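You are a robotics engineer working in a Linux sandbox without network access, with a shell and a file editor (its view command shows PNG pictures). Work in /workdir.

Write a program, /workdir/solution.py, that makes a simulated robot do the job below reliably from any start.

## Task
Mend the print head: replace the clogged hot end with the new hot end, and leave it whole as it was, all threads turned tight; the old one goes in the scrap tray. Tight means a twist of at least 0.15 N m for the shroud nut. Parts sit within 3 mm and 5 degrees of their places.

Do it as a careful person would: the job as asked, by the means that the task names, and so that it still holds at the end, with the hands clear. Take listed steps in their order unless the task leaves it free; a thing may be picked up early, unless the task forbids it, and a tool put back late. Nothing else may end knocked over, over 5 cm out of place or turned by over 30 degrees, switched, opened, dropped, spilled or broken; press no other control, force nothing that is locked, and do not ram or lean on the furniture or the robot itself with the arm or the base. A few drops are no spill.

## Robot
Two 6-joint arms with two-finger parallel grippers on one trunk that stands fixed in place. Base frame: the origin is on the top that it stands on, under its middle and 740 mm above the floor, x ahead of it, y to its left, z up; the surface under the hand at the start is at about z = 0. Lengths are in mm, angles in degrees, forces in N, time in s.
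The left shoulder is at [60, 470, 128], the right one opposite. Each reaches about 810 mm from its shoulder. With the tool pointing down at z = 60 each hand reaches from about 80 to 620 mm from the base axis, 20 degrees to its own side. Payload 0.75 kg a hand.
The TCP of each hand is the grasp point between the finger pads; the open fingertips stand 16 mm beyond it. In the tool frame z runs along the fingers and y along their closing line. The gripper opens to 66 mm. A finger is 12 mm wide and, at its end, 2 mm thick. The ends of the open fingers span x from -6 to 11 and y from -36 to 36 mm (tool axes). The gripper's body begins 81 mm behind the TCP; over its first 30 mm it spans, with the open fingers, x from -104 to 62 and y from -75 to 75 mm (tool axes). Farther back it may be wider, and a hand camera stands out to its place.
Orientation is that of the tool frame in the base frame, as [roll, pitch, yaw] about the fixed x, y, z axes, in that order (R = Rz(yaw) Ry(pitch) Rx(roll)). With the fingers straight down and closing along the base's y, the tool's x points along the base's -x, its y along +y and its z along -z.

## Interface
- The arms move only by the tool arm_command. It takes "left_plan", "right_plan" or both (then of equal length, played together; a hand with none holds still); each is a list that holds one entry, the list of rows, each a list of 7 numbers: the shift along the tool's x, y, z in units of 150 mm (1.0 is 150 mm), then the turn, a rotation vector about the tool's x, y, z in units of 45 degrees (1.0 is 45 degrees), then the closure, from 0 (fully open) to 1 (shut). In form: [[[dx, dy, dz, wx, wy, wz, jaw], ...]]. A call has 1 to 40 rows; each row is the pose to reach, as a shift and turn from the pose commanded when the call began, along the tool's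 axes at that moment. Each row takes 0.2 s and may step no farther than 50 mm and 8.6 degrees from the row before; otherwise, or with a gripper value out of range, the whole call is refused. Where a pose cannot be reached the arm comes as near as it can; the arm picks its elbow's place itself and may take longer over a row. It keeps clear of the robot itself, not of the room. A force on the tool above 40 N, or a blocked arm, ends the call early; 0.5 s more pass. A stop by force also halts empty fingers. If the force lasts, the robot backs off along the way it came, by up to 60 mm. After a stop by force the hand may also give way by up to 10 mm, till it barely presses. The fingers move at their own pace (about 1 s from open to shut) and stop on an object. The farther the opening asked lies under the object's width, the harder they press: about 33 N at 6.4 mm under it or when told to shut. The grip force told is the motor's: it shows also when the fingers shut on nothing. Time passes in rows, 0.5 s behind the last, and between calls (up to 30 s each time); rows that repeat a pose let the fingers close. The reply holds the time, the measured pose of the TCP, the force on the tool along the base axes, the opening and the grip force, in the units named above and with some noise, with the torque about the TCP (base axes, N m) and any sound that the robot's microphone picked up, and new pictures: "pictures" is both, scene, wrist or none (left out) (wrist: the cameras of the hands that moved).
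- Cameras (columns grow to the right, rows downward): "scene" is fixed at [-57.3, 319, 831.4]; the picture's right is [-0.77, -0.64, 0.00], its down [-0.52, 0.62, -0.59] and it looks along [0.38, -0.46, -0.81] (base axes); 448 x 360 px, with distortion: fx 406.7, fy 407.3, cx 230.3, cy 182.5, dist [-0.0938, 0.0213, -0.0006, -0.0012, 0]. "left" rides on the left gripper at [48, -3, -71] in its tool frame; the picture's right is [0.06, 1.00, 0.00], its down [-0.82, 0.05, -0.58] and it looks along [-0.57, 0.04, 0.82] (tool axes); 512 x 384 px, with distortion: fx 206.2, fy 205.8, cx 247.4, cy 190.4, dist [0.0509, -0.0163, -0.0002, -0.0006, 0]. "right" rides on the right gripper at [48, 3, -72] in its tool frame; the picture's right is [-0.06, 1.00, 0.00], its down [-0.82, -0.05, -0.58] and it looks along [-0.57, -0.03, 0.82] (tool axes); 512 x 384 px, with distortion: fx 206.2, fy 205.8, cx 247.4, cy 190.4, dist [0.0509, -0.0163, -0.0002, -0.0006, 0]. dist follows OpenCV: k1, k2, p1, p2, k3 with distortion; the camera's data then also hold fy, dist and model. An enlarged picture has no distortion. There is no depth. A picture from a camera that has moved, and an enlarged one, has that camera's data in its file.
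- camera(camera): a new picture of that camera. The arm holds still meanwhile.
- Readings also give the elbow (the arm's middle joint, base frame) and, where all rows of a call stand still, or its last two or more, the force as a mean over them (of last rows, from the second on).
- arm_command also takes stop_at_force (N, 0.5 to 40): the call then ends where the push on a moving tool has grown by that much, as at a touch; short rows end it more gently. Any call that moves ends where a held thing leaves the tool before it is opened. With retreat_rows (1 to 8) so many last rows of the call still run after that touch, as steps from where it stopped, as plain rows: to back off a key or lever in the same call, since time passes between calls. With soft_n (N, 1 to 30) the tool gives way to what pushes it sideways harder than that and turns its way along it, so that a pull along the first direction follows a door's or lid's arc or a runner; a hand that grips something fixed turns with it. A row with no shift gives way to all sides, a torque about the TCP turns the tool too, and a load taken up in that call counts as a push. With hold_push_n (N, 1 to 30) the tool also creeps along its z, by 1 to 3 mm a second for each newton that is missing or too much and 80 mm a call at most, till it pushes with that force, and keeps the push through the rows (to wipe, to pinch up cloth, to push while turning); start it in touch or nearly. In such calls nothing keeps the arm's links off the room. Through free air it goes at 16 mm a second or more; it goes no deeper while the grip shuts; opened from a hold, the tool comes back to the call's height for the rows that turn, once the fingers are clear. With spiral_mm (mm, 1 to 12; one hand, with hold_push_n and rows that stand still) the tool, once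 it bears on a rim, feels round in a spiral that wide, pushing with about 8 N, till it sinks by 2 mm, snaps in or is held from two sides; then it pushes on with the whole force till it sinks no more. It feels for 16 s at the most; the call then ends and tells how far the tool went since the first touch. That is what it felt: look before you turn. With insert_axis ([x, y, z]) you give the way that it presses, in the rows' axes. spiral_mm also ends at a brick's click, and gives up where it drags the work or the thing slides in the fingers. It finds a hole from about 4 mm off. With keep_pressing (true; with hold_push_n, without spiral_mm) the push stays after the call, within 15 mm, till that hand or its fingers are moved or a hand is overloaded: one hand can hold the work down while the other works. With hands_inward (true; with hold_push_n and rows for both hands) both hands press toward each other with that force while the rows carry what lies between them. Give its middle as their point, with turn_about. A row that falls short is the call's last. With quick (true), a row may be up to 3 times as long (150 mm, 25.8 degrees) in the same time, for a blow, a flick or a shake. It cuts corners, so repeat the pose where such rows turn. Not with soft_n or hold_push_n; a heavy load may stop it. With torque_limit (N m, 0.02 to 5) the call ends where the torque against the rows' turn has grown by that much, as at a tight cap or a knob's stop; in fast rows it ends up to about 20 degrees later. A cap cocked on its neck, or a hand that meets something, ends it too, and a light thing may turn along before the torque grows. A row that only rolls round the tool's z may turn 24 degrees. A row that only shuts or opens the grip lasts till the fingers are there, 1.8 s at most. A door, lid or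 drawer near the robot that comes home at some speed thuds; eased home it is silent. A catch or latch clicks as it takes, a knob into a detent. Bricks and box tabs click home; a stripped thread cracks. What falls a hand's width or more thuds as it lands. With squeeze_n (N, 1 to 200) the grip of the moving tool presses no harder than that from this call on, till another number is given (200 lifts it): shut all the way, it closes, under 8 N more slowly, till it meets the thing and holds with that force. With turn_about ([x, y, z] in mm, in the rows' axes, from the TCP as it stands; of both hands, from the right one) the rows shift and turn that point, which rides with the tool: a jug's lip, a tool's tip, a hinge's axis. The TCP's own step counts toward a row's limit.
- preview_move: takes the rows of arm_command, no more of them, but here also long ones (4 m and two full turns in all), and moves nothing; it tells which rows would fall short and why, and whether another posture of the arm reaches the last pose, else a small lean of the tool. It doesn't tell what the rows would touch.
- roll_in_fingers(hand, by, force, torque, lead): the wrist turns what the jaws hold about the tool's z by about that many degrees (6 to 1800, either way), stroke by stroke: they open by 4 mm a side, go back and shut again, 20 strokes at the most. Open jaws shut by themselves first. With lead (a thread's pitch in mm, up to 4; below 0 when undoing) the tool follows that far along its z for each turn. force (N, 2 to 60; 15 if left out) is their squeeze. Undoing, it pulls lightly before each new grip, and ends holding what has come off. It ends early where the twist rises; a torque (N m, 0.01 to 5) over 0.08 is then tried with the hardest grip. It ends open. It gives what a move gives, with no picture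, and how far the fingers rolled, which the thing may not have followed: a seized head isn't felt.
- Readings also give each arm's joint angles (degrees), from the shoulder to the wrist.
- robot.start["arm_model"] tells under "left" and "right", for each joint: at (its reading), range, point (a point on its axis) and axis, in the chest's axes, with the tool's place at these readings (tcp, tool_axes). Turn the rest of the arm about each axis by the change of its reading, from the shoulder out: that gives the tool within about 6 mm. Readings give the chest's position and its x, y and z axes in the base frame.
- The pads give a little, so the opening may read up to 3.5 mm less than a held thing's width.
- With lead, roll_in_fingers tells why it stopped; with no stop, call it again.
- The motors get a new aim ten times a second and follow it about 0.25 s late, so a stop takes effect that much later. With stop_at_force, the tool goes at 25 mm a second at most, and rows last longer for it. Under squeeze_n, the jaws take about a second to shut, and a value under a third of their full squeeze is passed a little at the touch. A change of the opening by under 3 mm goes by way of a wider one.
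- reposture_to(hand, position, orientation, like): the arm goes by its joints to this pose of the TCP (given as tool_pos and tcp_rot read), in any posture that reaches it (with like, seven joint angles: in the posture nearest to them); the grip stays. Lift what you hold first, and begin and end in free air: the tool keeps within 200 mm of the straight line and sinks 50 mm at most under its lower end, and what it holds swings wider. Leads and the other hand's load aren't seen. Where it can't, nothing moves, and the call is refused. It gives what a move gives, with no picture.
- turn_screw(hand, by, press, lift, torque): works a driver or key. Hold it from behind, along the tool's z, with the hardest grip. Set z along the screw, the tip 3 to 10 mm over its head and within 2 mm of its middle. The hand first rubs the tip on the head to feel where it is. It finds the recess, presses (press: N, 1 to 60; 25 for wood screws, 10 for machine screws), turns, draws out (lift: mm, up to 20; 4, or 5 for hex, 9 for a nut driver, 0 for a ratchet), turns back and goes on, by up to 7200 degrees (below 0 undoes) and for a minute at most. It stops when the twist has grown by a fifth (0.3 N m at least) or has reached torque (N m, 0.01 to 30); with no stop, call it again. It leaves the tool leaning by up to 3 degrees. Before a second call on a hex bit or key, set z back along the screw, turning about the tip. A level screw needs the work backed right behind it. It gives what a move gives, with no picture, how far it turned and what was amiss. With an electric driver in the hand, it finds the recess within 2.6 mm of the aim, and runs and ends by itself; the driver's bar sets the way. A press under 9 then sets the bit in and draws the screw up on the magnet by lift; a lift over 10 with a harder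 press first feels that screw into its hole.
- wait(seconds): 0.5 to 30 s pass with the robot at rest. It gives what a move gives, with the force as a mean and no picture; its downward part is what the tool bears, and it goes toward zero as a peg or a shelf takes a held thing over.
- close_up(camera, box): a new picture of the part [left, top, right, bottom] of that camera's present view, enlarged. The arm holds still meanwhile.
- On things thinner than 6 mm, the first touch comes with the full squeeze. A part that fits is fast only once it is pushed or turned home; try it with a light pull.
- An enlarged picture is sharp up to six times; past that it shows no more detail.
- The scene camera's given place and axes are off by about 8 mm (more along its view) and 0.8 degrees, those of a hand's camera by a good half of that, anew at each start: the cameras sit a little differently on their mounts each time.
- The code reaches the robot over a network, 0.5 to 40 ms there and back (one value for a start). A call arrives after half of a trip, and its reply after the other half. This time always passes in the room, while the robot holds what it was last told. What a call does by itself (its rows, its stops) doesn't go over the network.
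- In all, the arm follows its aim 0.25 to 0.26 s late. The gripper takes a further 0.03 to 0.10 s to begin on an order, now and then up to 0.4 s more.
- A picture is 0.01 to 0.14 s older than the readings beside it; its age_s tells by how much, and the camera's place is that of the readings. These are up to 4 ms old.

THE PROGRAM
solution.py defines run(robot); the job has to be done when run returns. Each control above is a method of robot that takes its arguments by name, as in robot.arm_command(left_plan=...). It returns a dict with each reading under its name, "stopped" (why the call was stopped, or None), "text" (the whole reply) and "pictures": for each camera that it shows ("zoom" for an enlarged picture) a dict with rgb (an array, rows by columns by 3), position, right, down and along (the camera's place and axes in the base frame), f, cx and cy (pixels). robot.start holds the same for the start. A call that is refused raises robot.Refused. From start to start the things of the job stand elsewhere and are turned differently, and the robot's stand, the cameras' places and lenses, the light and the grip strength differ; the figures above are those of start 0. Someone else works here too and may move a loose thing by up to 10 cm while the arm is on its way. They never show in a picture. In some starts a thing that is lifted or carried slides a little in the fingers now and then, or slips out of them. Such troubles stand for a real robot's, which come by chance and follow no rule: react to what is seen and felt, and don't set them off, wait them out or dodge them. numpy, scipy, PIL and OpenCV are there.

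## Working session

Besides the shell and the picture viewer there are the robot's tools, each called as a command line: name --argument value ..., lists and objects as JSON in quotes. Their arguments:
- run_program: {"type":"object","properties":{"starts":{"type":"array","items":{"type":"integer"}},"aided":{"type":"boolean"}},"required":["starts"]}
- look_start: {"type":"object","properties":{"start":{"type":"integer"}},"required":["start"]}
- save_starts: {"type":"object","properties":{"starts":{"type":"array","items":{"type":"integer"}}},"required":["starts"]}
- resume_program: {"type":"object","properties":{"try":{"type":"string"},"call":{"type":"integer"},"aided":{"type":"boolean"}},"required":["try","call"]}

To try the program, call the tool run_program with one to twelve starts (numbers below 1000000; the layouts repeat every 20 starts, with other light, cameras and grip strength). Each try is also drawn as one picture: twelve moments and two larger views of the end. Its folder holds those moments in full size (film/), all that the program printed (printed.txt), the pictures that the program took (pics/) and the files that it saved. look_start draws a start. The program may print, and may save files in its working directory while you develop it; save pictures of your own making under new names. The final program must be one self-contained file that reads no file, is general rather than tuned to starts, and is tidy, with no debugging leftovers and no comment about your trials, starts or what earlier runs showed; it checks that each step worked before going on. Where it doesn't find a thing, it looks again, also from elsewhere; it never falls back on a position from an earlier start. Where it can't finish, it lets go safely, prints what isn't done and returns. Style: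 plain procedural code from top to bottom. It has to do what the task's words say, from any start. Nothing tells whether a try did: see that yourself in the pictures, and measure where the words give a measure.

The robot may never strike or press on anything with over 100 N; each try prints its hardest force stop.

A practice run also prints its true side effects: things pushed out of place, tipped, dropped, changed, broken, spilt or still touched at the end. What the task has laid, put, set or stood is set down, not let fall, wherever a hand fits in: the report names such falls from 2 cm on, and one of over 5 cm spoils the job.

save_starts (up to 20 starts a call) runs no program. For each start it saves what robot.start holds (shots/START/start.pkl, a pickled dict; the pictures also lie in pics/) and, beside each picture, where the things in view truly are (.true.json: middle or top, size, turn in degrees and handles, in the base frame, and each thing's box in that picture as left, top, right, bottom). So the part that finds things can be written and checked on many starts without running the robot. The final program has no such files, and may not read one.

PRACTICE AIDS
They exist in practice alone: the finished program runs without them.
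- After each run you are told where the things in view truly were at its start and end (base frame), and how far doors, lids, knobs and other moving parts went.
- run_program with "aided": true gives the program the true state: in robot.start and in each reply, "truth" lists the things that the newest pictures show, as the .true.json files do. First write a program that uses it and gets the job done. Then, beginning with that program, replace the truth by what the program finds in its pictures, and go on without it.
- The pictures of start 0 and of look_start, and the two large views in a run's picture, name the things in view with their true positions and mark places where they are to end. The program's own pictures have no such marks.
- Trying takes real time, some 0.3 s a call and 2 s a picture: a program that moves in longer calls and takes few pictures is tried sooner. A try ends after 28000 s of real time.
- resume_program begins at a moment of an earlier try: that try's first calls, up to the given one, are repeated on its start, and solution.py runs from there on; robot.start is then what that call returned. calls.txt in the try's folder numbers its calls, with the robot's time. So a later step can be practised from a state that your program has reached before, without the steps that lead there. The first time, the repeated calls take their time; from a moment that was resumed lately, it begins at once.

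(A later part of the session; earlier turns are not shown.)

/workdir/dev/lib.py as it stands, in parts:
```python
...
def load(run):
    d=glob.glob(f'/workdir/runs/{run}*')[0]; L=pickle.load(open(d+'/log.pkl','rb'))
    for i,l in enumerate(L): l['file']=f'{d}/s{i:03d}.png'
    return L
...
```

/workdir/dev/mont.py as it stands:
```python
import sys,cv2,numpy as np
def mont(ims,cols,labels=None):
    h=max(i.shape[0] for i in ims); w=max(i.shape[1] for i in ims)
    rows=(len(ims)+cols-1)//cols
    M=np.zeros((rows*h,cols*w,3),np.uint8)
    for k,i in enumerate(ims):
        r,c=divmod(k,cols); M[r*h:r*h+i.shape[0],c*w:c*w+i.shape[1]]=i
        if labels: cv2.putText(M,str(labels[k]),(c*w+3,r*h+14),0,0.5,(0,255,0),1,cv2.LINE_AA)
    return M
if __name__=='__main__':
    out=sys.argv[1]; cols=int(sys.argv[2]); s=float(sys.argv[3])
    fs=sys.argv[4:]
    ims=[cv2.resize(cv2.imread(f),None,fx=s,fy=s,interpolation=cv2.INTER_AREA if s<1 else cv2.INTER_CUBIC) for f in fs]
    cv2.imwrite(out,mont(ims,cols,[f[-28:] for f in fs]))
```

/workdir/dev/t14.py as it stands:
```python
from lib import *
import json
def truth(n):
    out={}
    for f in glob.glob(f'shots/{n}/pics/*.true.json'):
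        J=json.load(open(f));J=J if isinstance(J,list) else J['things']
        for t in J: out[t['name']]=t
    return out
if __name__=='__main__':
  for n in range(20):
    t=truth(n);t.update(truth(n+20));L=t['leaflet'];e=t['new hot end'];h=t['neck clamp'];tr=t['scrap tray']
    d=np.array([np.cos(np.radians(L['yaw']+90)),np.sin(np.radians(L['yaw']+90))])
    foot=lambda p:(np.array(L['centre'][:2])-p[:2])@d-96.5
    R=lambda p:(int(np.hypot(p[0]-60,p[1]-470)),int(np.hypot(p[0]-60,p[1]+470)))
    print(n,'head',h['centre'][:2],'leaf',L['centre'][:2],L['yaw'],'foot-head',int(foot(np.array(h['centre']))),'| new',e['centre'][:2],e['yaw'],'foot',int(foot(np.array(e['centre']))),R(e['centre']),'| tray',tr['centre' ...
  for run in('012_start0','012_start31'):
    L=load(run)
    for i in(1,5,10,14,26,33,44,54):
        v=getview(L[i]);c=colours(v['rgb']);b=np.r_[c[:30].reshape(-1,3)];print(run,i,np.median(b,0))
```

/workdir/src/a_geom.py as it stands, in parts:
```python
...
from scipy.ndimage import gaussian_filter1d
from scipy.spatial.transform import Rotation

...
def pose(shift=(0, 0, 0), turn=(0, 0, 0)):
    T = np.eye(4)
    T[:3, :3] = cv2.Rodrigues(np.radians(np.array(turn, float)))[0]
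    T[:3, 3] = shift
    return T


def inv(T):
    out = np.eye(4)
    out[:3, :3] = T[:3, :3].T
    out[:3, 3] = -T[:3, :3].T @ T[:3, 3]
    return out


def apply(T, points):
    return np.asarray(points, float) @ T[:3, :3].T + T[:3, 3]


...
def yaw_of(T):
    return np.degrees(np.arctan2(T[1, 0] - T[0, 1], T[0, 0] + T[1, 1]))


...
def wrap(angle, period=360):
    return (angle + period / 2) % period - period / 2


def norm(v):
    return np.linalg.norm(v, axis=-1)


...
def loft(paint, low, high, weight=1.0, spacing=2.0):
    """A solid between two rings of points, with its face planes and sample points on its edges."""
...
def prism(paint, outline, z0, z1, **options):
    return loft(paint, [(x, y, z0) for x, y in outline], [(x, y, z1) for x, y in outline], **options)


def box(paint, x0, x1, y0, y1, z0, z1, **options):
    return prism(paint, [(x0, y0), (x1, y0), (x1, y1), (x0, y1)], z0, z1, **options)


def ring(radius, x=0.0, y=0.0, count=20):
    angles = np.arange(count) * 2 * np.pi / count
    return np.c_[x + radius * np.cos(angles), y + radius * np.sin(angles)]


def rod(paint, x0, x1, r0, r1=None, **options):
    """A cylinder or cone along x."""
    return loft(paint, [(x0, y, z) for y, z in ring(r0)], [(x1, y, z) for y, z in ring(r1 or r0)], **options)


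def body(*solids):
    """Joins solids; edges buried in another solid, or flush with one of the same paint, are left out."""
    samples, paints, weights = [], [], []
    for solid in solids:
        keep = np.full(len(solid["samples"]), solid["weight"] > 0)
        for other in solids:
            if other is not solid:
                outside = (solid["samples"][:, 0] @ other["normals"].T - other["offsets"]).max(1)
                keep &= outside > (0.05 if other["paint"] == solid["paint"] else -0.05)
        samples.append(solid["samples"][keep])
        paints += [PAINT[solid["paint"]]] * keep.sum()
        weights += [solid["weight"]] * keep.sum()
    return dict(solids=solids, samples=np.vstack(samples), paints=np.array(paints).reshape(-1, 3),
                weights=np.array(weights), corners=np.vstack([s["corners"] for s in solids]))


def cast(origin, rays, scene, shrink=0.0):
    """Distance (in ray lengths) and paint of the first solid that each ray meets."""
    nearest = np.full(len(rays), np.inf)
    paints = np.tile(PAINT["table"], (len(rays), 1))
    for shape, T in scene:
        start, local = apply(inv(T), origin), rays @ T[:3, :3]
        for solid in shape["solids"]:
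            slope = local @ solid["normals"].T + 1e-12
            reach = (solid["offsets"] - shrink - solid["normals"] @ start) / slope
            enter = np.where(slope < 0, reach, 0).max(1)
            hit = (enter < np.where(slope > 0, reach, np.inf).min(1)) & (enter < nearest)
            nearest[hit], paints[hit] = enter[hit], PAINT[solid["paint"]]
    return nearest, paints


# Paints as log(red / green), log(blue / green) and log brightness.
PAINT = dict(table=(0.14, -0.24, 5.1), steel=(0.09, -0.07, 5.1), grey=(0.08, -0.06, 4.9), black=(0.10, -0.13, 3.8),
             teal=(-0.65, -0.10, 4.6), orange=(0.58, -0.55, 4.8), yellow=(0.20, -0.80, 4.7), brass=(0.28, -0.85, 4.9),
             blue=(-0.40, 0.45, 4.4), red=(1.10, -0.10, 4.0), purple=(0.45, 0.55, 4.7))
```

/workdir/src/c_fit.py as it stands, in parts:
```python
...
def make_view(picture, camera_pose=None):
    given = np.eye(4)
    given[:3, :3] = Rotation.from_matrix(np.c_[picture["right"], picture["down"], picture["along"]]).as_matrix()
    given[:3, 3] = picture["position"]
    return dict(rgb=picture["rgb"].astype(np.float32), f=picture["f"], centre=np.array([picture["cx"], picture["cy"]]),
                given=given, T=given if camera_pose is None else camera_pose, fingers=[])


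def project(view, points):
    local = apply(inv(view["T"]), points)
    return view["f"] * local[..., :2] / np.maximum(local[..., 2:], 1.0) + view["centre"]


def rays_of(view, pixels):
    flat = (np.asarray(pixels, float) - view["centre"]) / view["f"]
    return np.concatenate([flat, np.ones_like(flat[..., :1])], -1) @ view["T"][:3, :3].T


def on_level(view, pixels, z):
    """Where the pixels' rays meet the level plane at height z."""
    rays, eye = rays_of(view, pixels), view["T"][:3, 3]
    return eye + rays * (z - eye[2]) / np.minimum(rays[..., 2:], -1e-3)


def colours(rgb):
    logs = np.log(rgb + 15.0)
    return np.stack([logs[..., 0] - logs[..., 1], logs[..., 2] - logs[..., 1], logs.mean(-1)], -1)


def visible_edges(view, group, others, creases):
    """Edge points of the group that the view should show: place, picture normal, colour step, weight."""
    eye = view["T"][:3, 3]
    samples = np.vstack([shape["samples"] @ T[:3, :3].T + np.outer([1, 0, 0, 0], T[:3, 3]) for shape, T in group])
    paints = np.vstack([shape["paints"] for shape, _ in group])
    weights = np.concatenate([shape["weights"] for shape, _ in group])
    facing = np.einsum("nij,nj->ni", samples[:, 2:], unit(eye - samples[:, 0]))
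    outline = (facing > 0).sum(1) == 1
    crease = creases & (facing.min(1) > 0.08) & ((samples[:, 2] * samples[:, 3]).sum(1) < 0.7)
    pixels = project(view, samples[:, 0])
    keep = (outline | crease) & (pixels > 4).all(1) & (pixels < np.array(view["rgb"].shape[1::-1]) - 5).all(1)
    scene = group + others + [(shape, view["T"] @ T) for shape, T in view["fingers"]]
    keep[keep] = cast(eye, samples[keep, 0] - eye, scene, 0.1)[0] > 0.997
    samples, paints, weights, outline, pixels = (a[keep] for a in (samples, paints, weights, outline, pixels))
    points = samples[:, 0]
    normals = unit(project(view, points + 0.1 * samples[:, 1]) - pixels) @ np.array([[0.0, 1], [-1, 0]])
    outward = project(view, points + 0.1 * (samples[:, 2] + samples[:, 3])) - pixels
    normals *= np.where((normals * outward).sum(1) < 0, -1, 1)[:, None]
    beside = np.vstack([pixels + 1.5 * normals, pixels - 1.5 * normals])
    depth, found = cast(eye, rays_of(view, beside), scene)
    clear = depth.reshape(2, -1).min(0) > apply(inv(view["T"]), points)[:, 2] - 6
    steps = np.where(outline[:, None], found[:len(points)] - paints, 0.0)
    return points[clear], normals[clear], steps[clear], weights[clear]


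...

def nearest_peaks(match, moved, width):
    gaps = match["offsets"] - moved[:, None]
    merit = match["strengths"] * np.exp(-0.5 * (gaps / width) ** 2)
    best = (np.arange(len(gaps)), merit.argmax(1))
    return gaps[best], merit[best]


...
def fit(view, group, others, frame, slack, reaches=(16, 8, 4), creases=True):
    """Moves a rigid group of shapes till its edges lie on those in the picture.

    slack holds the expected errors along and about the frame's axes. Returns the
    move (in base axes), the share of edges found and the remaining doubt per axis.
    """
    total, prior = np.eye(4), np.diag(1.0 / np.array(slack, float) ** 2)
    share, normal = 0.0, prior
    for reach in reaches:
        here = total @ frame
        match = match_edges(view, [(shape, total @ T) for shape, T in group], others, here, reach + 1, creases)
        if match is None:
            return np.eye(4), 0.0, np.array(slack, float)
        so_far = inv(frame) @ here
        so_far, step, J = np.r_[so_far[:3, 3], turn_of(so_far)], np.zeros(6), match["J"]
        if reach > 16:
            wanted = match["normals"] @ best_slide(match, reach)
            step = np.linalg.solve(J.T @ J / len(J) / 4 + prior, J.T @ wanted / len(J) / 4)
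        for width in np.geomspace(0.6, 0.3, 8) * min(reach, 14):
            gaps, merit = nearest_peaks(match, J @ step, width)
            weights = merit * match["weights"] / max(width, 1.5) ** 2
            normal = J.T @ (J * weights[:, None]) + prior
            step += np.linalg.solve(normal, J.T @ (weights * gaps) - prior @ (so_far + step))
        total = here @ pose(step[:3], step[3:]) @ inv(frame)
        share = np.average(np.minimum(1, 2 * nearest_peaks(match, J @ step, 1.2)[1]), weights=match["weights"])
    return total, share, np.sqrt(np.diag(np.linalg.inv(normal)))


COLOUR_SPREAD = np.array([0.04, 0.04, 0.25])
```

View /workdir/dev/m1.png

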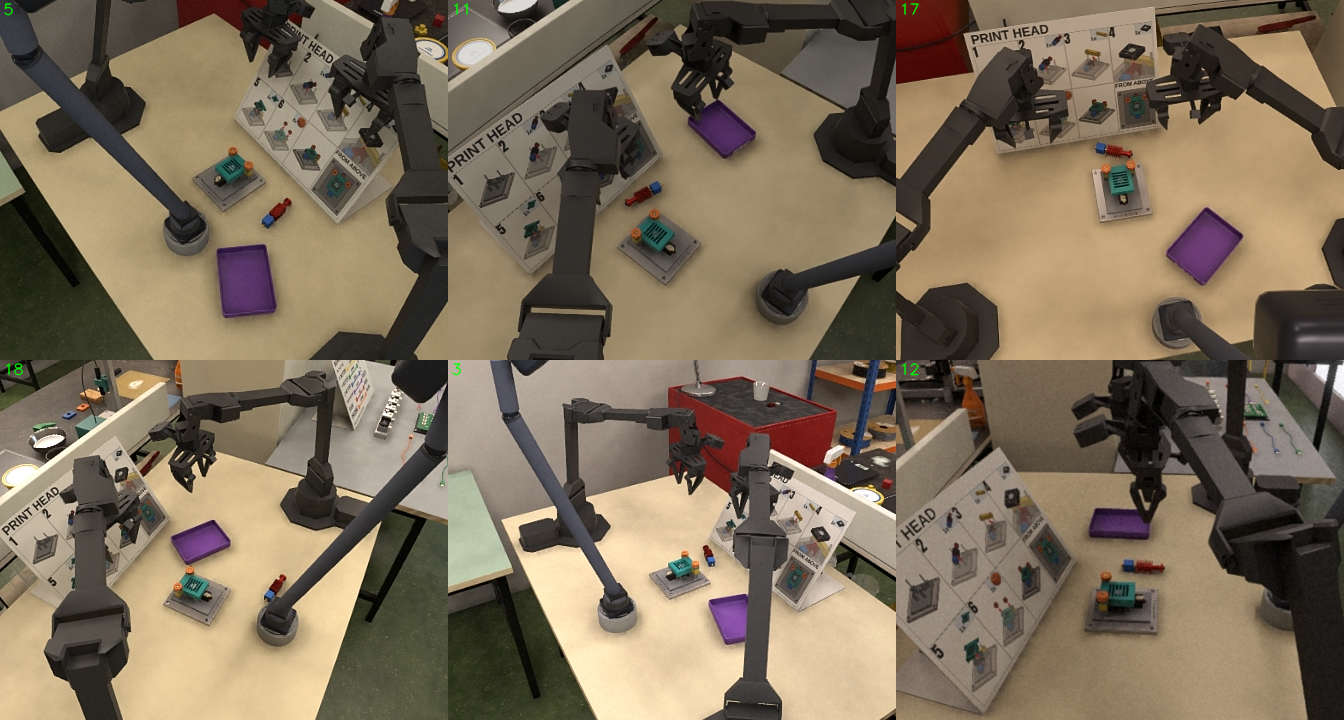

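```bash
cd /workdir && mkdir -p old && cp -r src old/src_012 && python - <<'E'
import re
s=open('src/a_geom.py').read()
s=s.replace("from scipy.spatial.transform import Rotation","from scipy.spatial import ConvexHull\nfrom scipy.spatial.transform import Rotation")
s=s.replace('''def inv(T):''','''def raised(T, height):
    return pose((0, 0, height)) @ T


def inv(T):''')
s=s.replace('''        paints += [PAINT[solid["paint"]]] * keep.sum()''','''        paints += [solid["paint"]] * keep.sum()''')
s=s.replace('''paints=np.array(paints).reshape(-1, 3),''','''paints=np.array(paints, int),''')
s=s.replace('''    paints = np.tile(PAINT["table"], (len(rays), 1))''','''    paints = np.full(len(rays), BEIGE)''')
s=s.replace('''enter[hit], PAINT[solid["paint"]]''','''enter[hit], solid["paint"]''')
s=s[:s.index('\n\n# Paints as log')]
s+='''

def corners_of(group):
    return np.vstack([apply(T, shape["corners"]) for shape, T in group])


def moved(T, group):
    return [(shape, T @ local) for shape, local in group]
'''
open('src/a_geom.py','w').write(s)
s=open('src/c_fit.py').read()
s=s.replace("found[:len(points)] - paints","PAINTS[found[:len(points)]] - PAINTS[paints]")
s=s.replace("[(shape, total @ T) for shape, T in group]","moved(total, group)")
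s=s.replace('''[(shape, view["T"] @ T) for shape, T in view["fingers"]]''','''moved(view["T"], view["fingers"])''')
s=s.replace("def nearest_peaks(match, moved, width):","def nearest_peaks(match, slid, width):").replace('- moved[:, None]','- slid[:, None]')
s=s.replace("\n\nCOLOUR_SPREAD = np.array([0.04, 0.04, 0.25])\n","")
open('src/c_fit.py','w').write(s)
E
cat > src/b_model.py <<'E'


# ---------------------------------------------------------------- the things of the job

# Paints, as log(red / green), log(blue / green) and log brightness. The table is beige.
BEIGE, STEEL, GREY, BLACK, TEAL, ORANGE, YELLOW, BLUE, RED, PURPLE = range(10)
PAINTS = np.array([(0.14, -0.24, 5.1), (0.09, -0.07, 5.1), (0.08, -0.06, 4.9), (0.10, -0.13, 3.8), (-0.65, -0.10, 4.6),
                   (0.58, -0.55, 4.8), (0.22, -0.85, 4.7), (-0.40, 0.45, 4.4), (1.10, -0.10, 4.0), (0.45, 0.55, 4.7)])
COLOUR_SPREAD = np.array([0.04, 0.04, 0.25])

# The head's frame lies on the table midway between the two studs, x from the nozzle to the neck.
# A part's frame has the same axes and lies in its underside, below where it is gripped.
SIDES = (1, -1)
STUD_Y, STUD_TOP, THREAD_PITCH, THREAD_LENGTH = 29.0, 70.5, 0.8, 5.0

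FIXTURE = body(
    box(STEEL, -103.25, 33.4, -61.3, 61.3, 9.1, 9.2, spacing=3),
    box(GREY, -90.35, 22.2, -42.3, 42.3, 15.9, 16, spacing=3),
    *[prism(BLACK, ring(1.75, x, 53.1 * s, 12), 12.78, 12.8, spacing=1) for x in (-93.3, 23.1) for s in SIDES],
    *[box(GREY, -6.9, 6.9, 22.2 * s, 35.8 * s, 18, 34.9, weight=0.4, spacing=3) for s in SIDES],
    *[box(GREY, x - 4.1, x + 4.1, 11.6 * s, 19.9 * s, 18, 40.5, weight=0.4, spacing=3)
      for x in (-44.1, -12.1) for s in SIDES],
    *[prism(GREY, ring(2.4, 0, STUD_Y * s, 12), 35, 68.2, weight=0.3, spacing=3) for s in SIDES])

NUT = body(
    prism(ORANGE, ring(10.44 + 0.45 * np.cos(np.arange(48) * np.pi / 3), count=48), 4.4, 13.6),
    prism(ORANGE, ring(7), 0, 4.5),
    prism(YELLOW, ring(4.44), 14, 14.02))

SHROUD = body(
    box(TEAL, -35.4, -23.7, -26, 26, 13.4, 16.7),
    box(TEAL, -34.8, -32.4, -23, 23, 4, 16),
    box(TEAL, 14.6, 31.6, -37, 37, 13.2, 17),
    *[box(TEAL, -34.8, 12.4, 26 * s, 23.6 * s, 0.3, 16) for s in SIDES],
    *[box(TEAL, -35.4, 15.1, 26 * s, 17.3 * s, 13.4, 16.7) for s in SIDES],
    *[box(TEAL, -19.2 + 6.85 * k, -16.6 + 6.85 * k, -18, 18, 13.4, 16.7, spacing=4) for k in range(5)])

FAN = body(box(BLACK, -20, 20, -20, 20, 0, 10), prism(STEEL, ring(7.7), 10, 10.02))

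CLAMP = body(box(YELLOW, -7, 7, -37, 37, 0, 15.9))

TRAY = body(prism(PURPLE, [(55, -70), (55, 70), (50, 75), (-50, 75), (-55, 70), (-55, -70), (-50, -75), (50, -75)],
                  0, 24, spacing=5))


def hot_end(block):
    return body(
        *[box(RED, -18.05 + 3.45 * k, -16.5 + 3.45 * k, -11, 11, 0.1, 21.9, weight=0.3 if k % 10 else 1, spacing=4)
          for k in range(11)],
        rod(RED, -17.8, 36.1, 5.75, 11), rod(RED, 36.1, 42.1, 9.8, 11), rod(BLACK, 42.1, 46.1, 3.8, 11),
        box(block, -45.55, -24.5, -9.55, 9.55, 0.5, 21.5), rod(YELLOW, -54, -45.55, 2, 11, weight=0))


def fingers(opening):
    """Both fingers in the tool's frame."""
    def section(side, z, x0, x1, inner, outer):
        return [(x, side * (opening / 2 + y), z) for x, y in ((x0, inner), (x1, inner), (x1, outer), (x0, outer))]

    solids = []
    for side in SIDES:
        tip, middle = section(side, 16, -1.46, 8.61, -0.08, 1.5), section(side, -14, -11.97, 14.29, 2.9, 15.7)
        solids += [loft(BLACK, tip, middle, spacing=0.7),
                   loft(BLACK, middle, section(side, -50, -25, 23, 6, 36), weight=0, spacing=50)]
    return body(*solids)


# keys: the paints that give a thing away. period: the turn after which it looks the same.
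# near_misses: poses that its edges fit almost as well. home: its place in the head.
# entry: how far over its home it first meets the head. ways: the hand's turns that grip it.
# tips, ahead: where the fingertips and the TCP then are. width, gap: the opening on it and round it.
def nut(side):
    return dict(shape=NUT, keys=[ORANGE], period=45, near_misses=[pose(turn=(0, 0, 15 * s)) for s in SIDES],
                home=pose((0, STUD_Y * side, 55)), entry=15.5, ways=range(0, 360, 45), tips=4.5, ahead=0.8,
                width=21.8, gap=33, threaded=True)


def end(block):
    return dict(shape=hot_end(block), keys=[RED, block], period=360,
                near_misses=[pose((3.45 * s, 0, 0)) for s in SIDES],
                home=pose((-28, 0, 18)), entry=28, ways=(180, 0), tips=7, ahead=3.5, width=22, gap=33)


THINGS = {
    "head": dict(shape=FIXTURE, keys=[TEAL, ORANGE], period=360),
    "tray": dict(shape=TRAY, keys=[PURPLE], period=180),
    "left nut": nut(1),
    "right nut": nut(-1),
    "shroud": dict(shape=SHROUD, keys=[TEAL], period=360, home=pose((-23, 0, 38)), entry=19.5, ways=(180, 0),
                   tips=4, ahead=3.5, width=52, gap=66),
    "fan": dict(shape=FAN, keys=[BLACK], period=90, home=pose((-28.1, 0, 40.9)), entry=5, ways=(180, 0),
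                tips=2, ahead=3.5, width=40, gap=54),
    "clamp": dict(shape=CLAMP, keys=[YELLOW], period=180, home=pose((0, 0, 35.1)), entry=35.5, ways=(-90, 90),
                  tips=6, ahead=3.5, width=14, gap=26),
    "clogged hot end": end(BLACK),
    "new hot end": end(BLUE),
}
E
python - <<'E'
s=open('/workdir/src/a_geom.py').read()
a=s.index('def rod(');b=s.index('def body(')
s=s[:a]+'''def rod(paint, x0, x1, radius, height, **options):
    """A cylinder along x."""
    return loft(paint, *[[(x, y, z) for y, z in ring(radius, 0, height)] for x in (x0, x1)], **options)


'''+s[b:]
open('/workdir/src/a_geom.py','w').write(s)
E
cat > dev/t15.py <<'E'
from lib import *
from t14 import truth
def shot(n,cam):
    p=dict(pickle.load(open(f'shots/{n}/start.pkl','rb'))['pictures'][cam])
    K=np.array([[p['f'],0,p['cx']],[0,p['fy'],p['cy']],[0,0,1]]);K2=K.copy();K2[1,1]=p['f']
    p['rgb']=cv2.undistort(np.ascontiguousarray(p['rgb']),K,np.array(p['dist']),None,K2)
    return make_view(p)
def tone(v):
    g=np.mgrid[60:400:10,-350:350:10,0:1].reshape(3,-1).T;px=project(v,g);ok=(px>2).all(1)&(px<np.array(v['rgb'].shape[1::-1])-3).all(1)
    c=colours(v['rgb'][px[ok,1].astype(int),px[ok,0].astype(int)]);c=c[c[:,2]>np.percentile(c[:,2],90)-.5]
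    return np.median(c,0),len(c)
if __name__=='__main__':
  S={k:[] for k in(TEAL,ORANGE,BLUE,RED,PURPLE,YELLOW)};TT=[]
  for n in range(40):
    t=truth(n)
    for cam in('scene','left','right'):
        v=shot(n,cam);tb,cnt=tone(v);TT.append(tb);c=colours(v['rgb'])-tb+PAINTS[0]
        lab=norm((c[:,:,None]-PAINTS)*[1,1,.35]).argmin(2)
        for name,ks,r in(('fan shroud',(TEAL,ORANGE,YELLOW),50),('new hot end',(BLUE,RED),50),('scrap tray',(PURPLE,),50)):
            if name not in t: continue
            px=project(v,np.array(t[name]['centre'])+np.c_[ring(r),np.zeros(20)]);m=cv2.fillConvexPoly(np.zeros(lab.shape,np.uint8),px.astype(np.int32),1)>0
            for k in ks:
                mm=cv2.erode((m&(lab==k)).astype(np.uint8),np.ones((3,3)))>0
                if mm.sum()>3: S[k].append(np.median(c[mm],0))
  print('table',np.percentile(TT,[0,5,50,95,100],axis=0))
  for k in S: print(k,len(S[k]),np.percentile(S[k],[0,10,50,90,100],axis=0).T)
E
python dev/t15.py
```

```text
table [[ 0.03 -0.3   4.93]
 [ 0.05 -0.29  5.03]
 [ 0.11 -0.24  5.24]
 [ 0.15 -0.18  5.39]
 [ 0.19 -0.16  5.49]]
4 114 [[-0.76 -0.7  -0.65 -0.57 -0.43]
 [-0.1  -0.09 -0.08 -0.08 -0.07]
 [ 4.18  4.36  4.54  4.67  4.75]]
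5 102 [[ 0.49  0.51  0.59  0.63  0.66]
 [-0.69 -0.67 -0.61 -0.51 -0.46]
 [ 4.29  4.63  4.73  4.82  4.89]]
7 91 [[-0.4  -0.39 -0.36 -0.32 -0.29]
 [ 0.34  0.39  0.42  0.44  0.46]
 [ 3.83  4.44  4.62  4.72  4.79]]
8 105 [[ 0.92  1.07  1.15  1.2   1.3 ]
 [-0.32 -0.26 -0.23 -0.17 -0.  ]
 [ 2.93  3.6   3.77  4.04  4.36]]
9 78 [[0.31 0.41 0.49 0.51 0.53]
 [0.35 0.49 0.59 0.62 0.65]
 [4.42 4.53 4.63 4.73 4.8 ]]
6 40 [[ 0.17  0.2   0.24  0.26  0.29]
 [-1.02 -0.96 -0.89 -0.77 -0.6 ]
 [ 3.99  4.19  4.53  4.63  4.7 ]]
```

```bash
cd /workdir && python - <<'E'
s=open('src/b_model.py').read()
s=s.replace("(0.58, -0.55, 4.8), (0.22, -0.85, 4.7), (-0.40, 0.45, 4.4), (1.10, -0.10, 4.0), (0.45, 0.55, 4.7)","(0.60, -0.60, 4.8), (0.23, -0.88, 4.7), (-0.40, 0.45, 4.5), (1.15, -0.22, 3.9), (0.48, 0.58, 4.6)")
open('src/b_model.py','w').write(s)
s=open('src/c_fit.py').read()
s=s.replace('''def colours(rgb):
    logs = np.log(rgb + 15.0)
    return np.stack([logs[..., 0] - logs[..., 1], logs[..., 2] - logs[..., 1], logs.mean(-1)], -1)
''','''def in_picture(view, pixels, border=0):
    return (pixels >= border).all(-1) & (pixels <= np.array(view["rgb"].shape[1::-1]) - 1 - border).all(-1)


def paints_of(view):
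    """The nearest paint for each pixel."""
    logs = np.log(cv2.GaussianBlur(view["rgb"], (0, 0), 0.7) + 15.0)
    colours = np.stack([logs[..., 0] - logs[..., 1], logs[..., 2] - logs[..., 1], logs.mean(-1)], -1)
    return norm((colours[:, :, None] - PAINTS) * [1, 1, 0.3]).argmin(2)
''')
s=s.replace('''& (pixels > 4).all(1) & (pixels < np.array(view["rgb"].shape[1::-1]) - 5).all(1)''','''& in_picture(view, pixels, 4)''')
s+='''

def patches(view, paints, key, level, size):
    """The middles of the patches of a paint, taken to lie at this level; those nearest in size come first."""
    mask = cv2.morphologyEx((paints == key).astype(np.uint8), cv2.MORPH_CLOSE, np.ones((3, 3)))
    _, _, stats, middles = cv2.connectedComponentsWithStats(mask)
    found = []
    for count, middle in zip(stats[1:, cv2.CC_STAT_AREA], middles[1:]):
        place, across, down = on_level(view, middle + [(0, 0), (1, 0), (0, 1)], level)
        ratio = count * norm(np.cross(across - place, down - place)) / size
        if count >= 8 and 0.2 < ratio < 5:
            found.append((abs(np.log(ratio)), place))
    return [place for _, place in sorted(found, key=lambda entry: entry[0])]


def likely_poses(view, group, others, keys, guesses):
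    """Slides each guess over the level till the key paints cover those seen; returns (overlap, pose), best first."""
    eye, middle = view["T"][:3, 3], apply(guesses[0], corners_of(group)).mean(0)
    spread = project(view, np.vstack([apply(T, corners_of(group)) for T in guesses]))
    low, high = spread.min(0), spread.max(0)
    pixels = np.stack(np.meshgrid(*np.linspace(1.2 * low - 0.2 * high, 1.2 * high - 0.2 * low, 56).T), -1)
    pixels = pixels[in_picture(view, pixels)].round().astype(int)
    rays, paints = rays_of(view, pixels), paints_of(view)[pixels[:, 1], pixels[:, 0]]
    places = on_level(view, pixels, middle[2])
    front, known = cast(eye, rays, others + moved(view["T"], view["fingers"]))
    seen = np.isin(paints, keys) & (paints != known)
    ranked = []
    for T in guesses:
        for last in (False, False, True):
            depth, drawn = cast(eye, rays, moved(T, group))
            shown = np.isin(drawn, keys) & (depth < front)
            here, there = shown & (drawn == keys[0]), seen & (paints == keys[0])
            if not last and here.any() and there.any():
                T = pose(places[there].mean(0) - places[here].mean(0)) @ T
        overlaps = [(shown & (drawn == key) & (paints == key)).sum()
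                    / max(1, (shown & (drawn == key) | seen & (paints == key)).sum()) for key in keys]
        ranked.append((np.mean(overlaps), T))
    return sorted(ranked, key=lambda entry: -entry[0])
'''
open('src/c_fit.py','w').write(s)
E
cat > dev/t16.py <<'E'
from lib import *
from t14 import truth
from t15 import shot
import time
I=np.eye(4)
G={'head':[(FIXTURE,I)]+[(t['shape'],t['home']) for n,t in THINGS.items() if 'home' in t and n!='new hot end'],'tray':[(TRAY,I)],'new hot end':[(THINGS['new hot end']['shape'],I)]}
for n in range(0,40,3):
    t=truth(n)
    for cam in('scene','left','right'):
        v=shot(n,cam);pa=paints_of(v);out=[]
        for name,tn,c,mid,size in(('head','neck clamp',(0,0,43),(-23,0,52),3000),('new hot end','new hot end',(-4,0,11),(8,0,13),1400),('tray','scrap tray',(0,0,12),(0,0,12),18000)):
            th=THINGS[name];t0=time.time()
            ps=[p for p in patches(v,pa,th['keys'][0],mid[2],size) if -60<p[0]<560 and abs(p[1])<420]
            res=[]
            for p in ps[:3]:
                r=likely_poses(v,G[name],[],th['keys'],[pose(p,(0,0,y))@pose(-np.array(mid)) for y in range(0,th['period'],15)])
                T=r[0][1]
                if tn in t: res.append('%.2f d%.0f y%.0f'%(r[0][0],norm(apply(T,c)-t[tn]['centre']),wrap(yaw_of(T)-t[tn]['yaw']-(90 if name!='tray' else 0),th['period'])))
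                else: res.append('%.2f ?'%r[0][0])
            out.append('%s %s'%(name[:4],res))
        print(n,cam,*out,flush=True)
E
time python dev/t16.py
```

```text
0 scene head ['0.72 d19 y0', '0.14 d267 y150'] new  ['0.63 d21 y2'] tray ['0.87 d22 y-3']
0 left head ['0.62 d14 y0'] new  ['0.67 d16 y2'] tray []
0 right head ['0.65 d11 y0', '0.08 d244 y90'] new  ['0.64 d12 y2'] tray ['0.79 d7 y12']
3 scene head ['0.53 d25 y0'] new  ['0.48 d25 y-10'] tray ['0.66 d9 y-13']
3 left head ['0.29 d37 y120', '0.09 d237 y-90'] new  ['0.66 d18 y5'] tray []
3 right head ['0.05 d287 y75', '0.05 d318 y-75'] new  ['0.70 d20 y5'] tray ['0.82 d27 y2']
6 scene head ['0.68 d11 y0', '0.06 d260 y105'] new  ['0.69 d13 y9'] tray ['0.91 d19 y-3']
6 left head ['0.11 d339 y-90'] new  ['0.64 d33 y9'] tray []
6 right head ['0.18 d303 y-15'] new  ['0.70 d14 y-6'] tray ['0.94 d16 y-3']
9 scene head ['0.65 d30 y0'] new  ['0.68 d34 y-6'] tray ['0.90 d39 y-4']
9 left head ['0.59 d12 y0'] new  ['0.65 d17 y-6'] tray []
9 right head ['0.54 d13 y0', '0.09 d351 y-45'] new  ['0.69 d11 y-6'] tray ['0.73 d5 y-4']
12 scene head ['0.53 d8 y0'] new  ['0.58 d11 y3'] tray ['0.73 d12 y1']
12 left head ['0.56 d12 y0'] new  ['0.73 d20 y3'] tray ['0.68 d24 y16']
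12 right head ['0.74 d7 y0', '0.24 d212 y0'] new  ['0.69 d8 y3'] tray ['0.80 d4 y1']
15 scene head ['0.55 d10 y0', '0.13 d227 y135'] new  ['0.56 d6 y5'] tray ['0.87 d9 y4']
15 left head ['0.37 d13 y15'] new  ['0.52 d2 y5'] tray []
15 right head [] new  ['0.45 d29 y5'] tray []
18 scene head ['0.68 d10 y0'] new  ['0.52 d12 y7'] tray ['0.87 d9 y3']
18 left head [] new  [] tray ['0.75 d33 y3']
18 right head ['0.07 d275 y-90'] new  [] tray ['0.91 d16 y3']
21 scene head ['0.58 d7 y0'] new  ['0.56 d10 y-6'] tray ['0.89 d8 y5']
21 left head ['0.63 d13 y0'] new  ['0.58 d21 y-6'] tray []
21 right head ['0.53 d13 y0', '0.10 d180 y120'] new  ['0.35 d13 y-6'] tray []
24 scene head ['0.59 d19 y0'] new  ['0.69 d22 y-1'] tray ['0.85 d25 y2']
24 left head ['0.50 d10 y0'] new  ['0.73 d11 y-1'] tray []
24 right head ['0.66 d14 y0'] new  ['0.72 d24 y-1'] tray ['0.94 d11 y2']
27 scene head ['0.69 d11 y0'] new  ['0.68 d13 y3'] tray ['0.90 d12 y3']
27 left head ['0.73 d13 y0'] new  [] tray []
27 right head ['0.64 d13 y0', '0.26 d244 y0'] new  [] tray ['0.85 d8 y3']
30 scene head ['0.65 d41 y0'] new  ['0.26 d48 y20'] tray ['0.82 d59 y7']
30 left head ['0.72 d10 y0'] new  ['0.62 d11 y5'] tray []
30 right head ['0.56 d20 y0', '0.07 d290 y-90', '0.06 d293 y-75'] new  ['0.56 d22 y5'] tray ['0.85 d22 y7']
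33 scene head ['0.65 d23 y0'] new  ['0.57 d26 y-1'] tray ['0.82 d28 y4']
33 left head [] new  ['0.76 d12 y-1'] tray ['0.56 d25 y79']
33 right head ['0.37 d52 y0', '0.16 d305 y0'] new  ['0.69 d41 y-1'] tray ['0.97 d43 y4']
36 scene head ['0.61 d1 y0'] new  ['0.44 d6 y1'] tray ['0.80 d7 y-4']
36 left head ['0.53 d18 y-15'] new  ['0.49 d48 y-14'] tray []
36 right head ['0.74 d15 y0', '0.06 d307 y-90'] new  ['0.74 d14 y1'] tray ['0.85 d18 y-4']
39 scene head ['0.48 d20 y15'] new  ['0.60 d16 y0'] tray ['0.79 d23 y-5']
39 left head ['0.51 d7 y0', '0.06 d185 y-45'] new  [] tray []
39 right head ['0.69 d24 y0'] new  [] tray ['0.96 d15 y-5']
real	2m30.302s
user	2m23.024s
sys	0m7.523s
```

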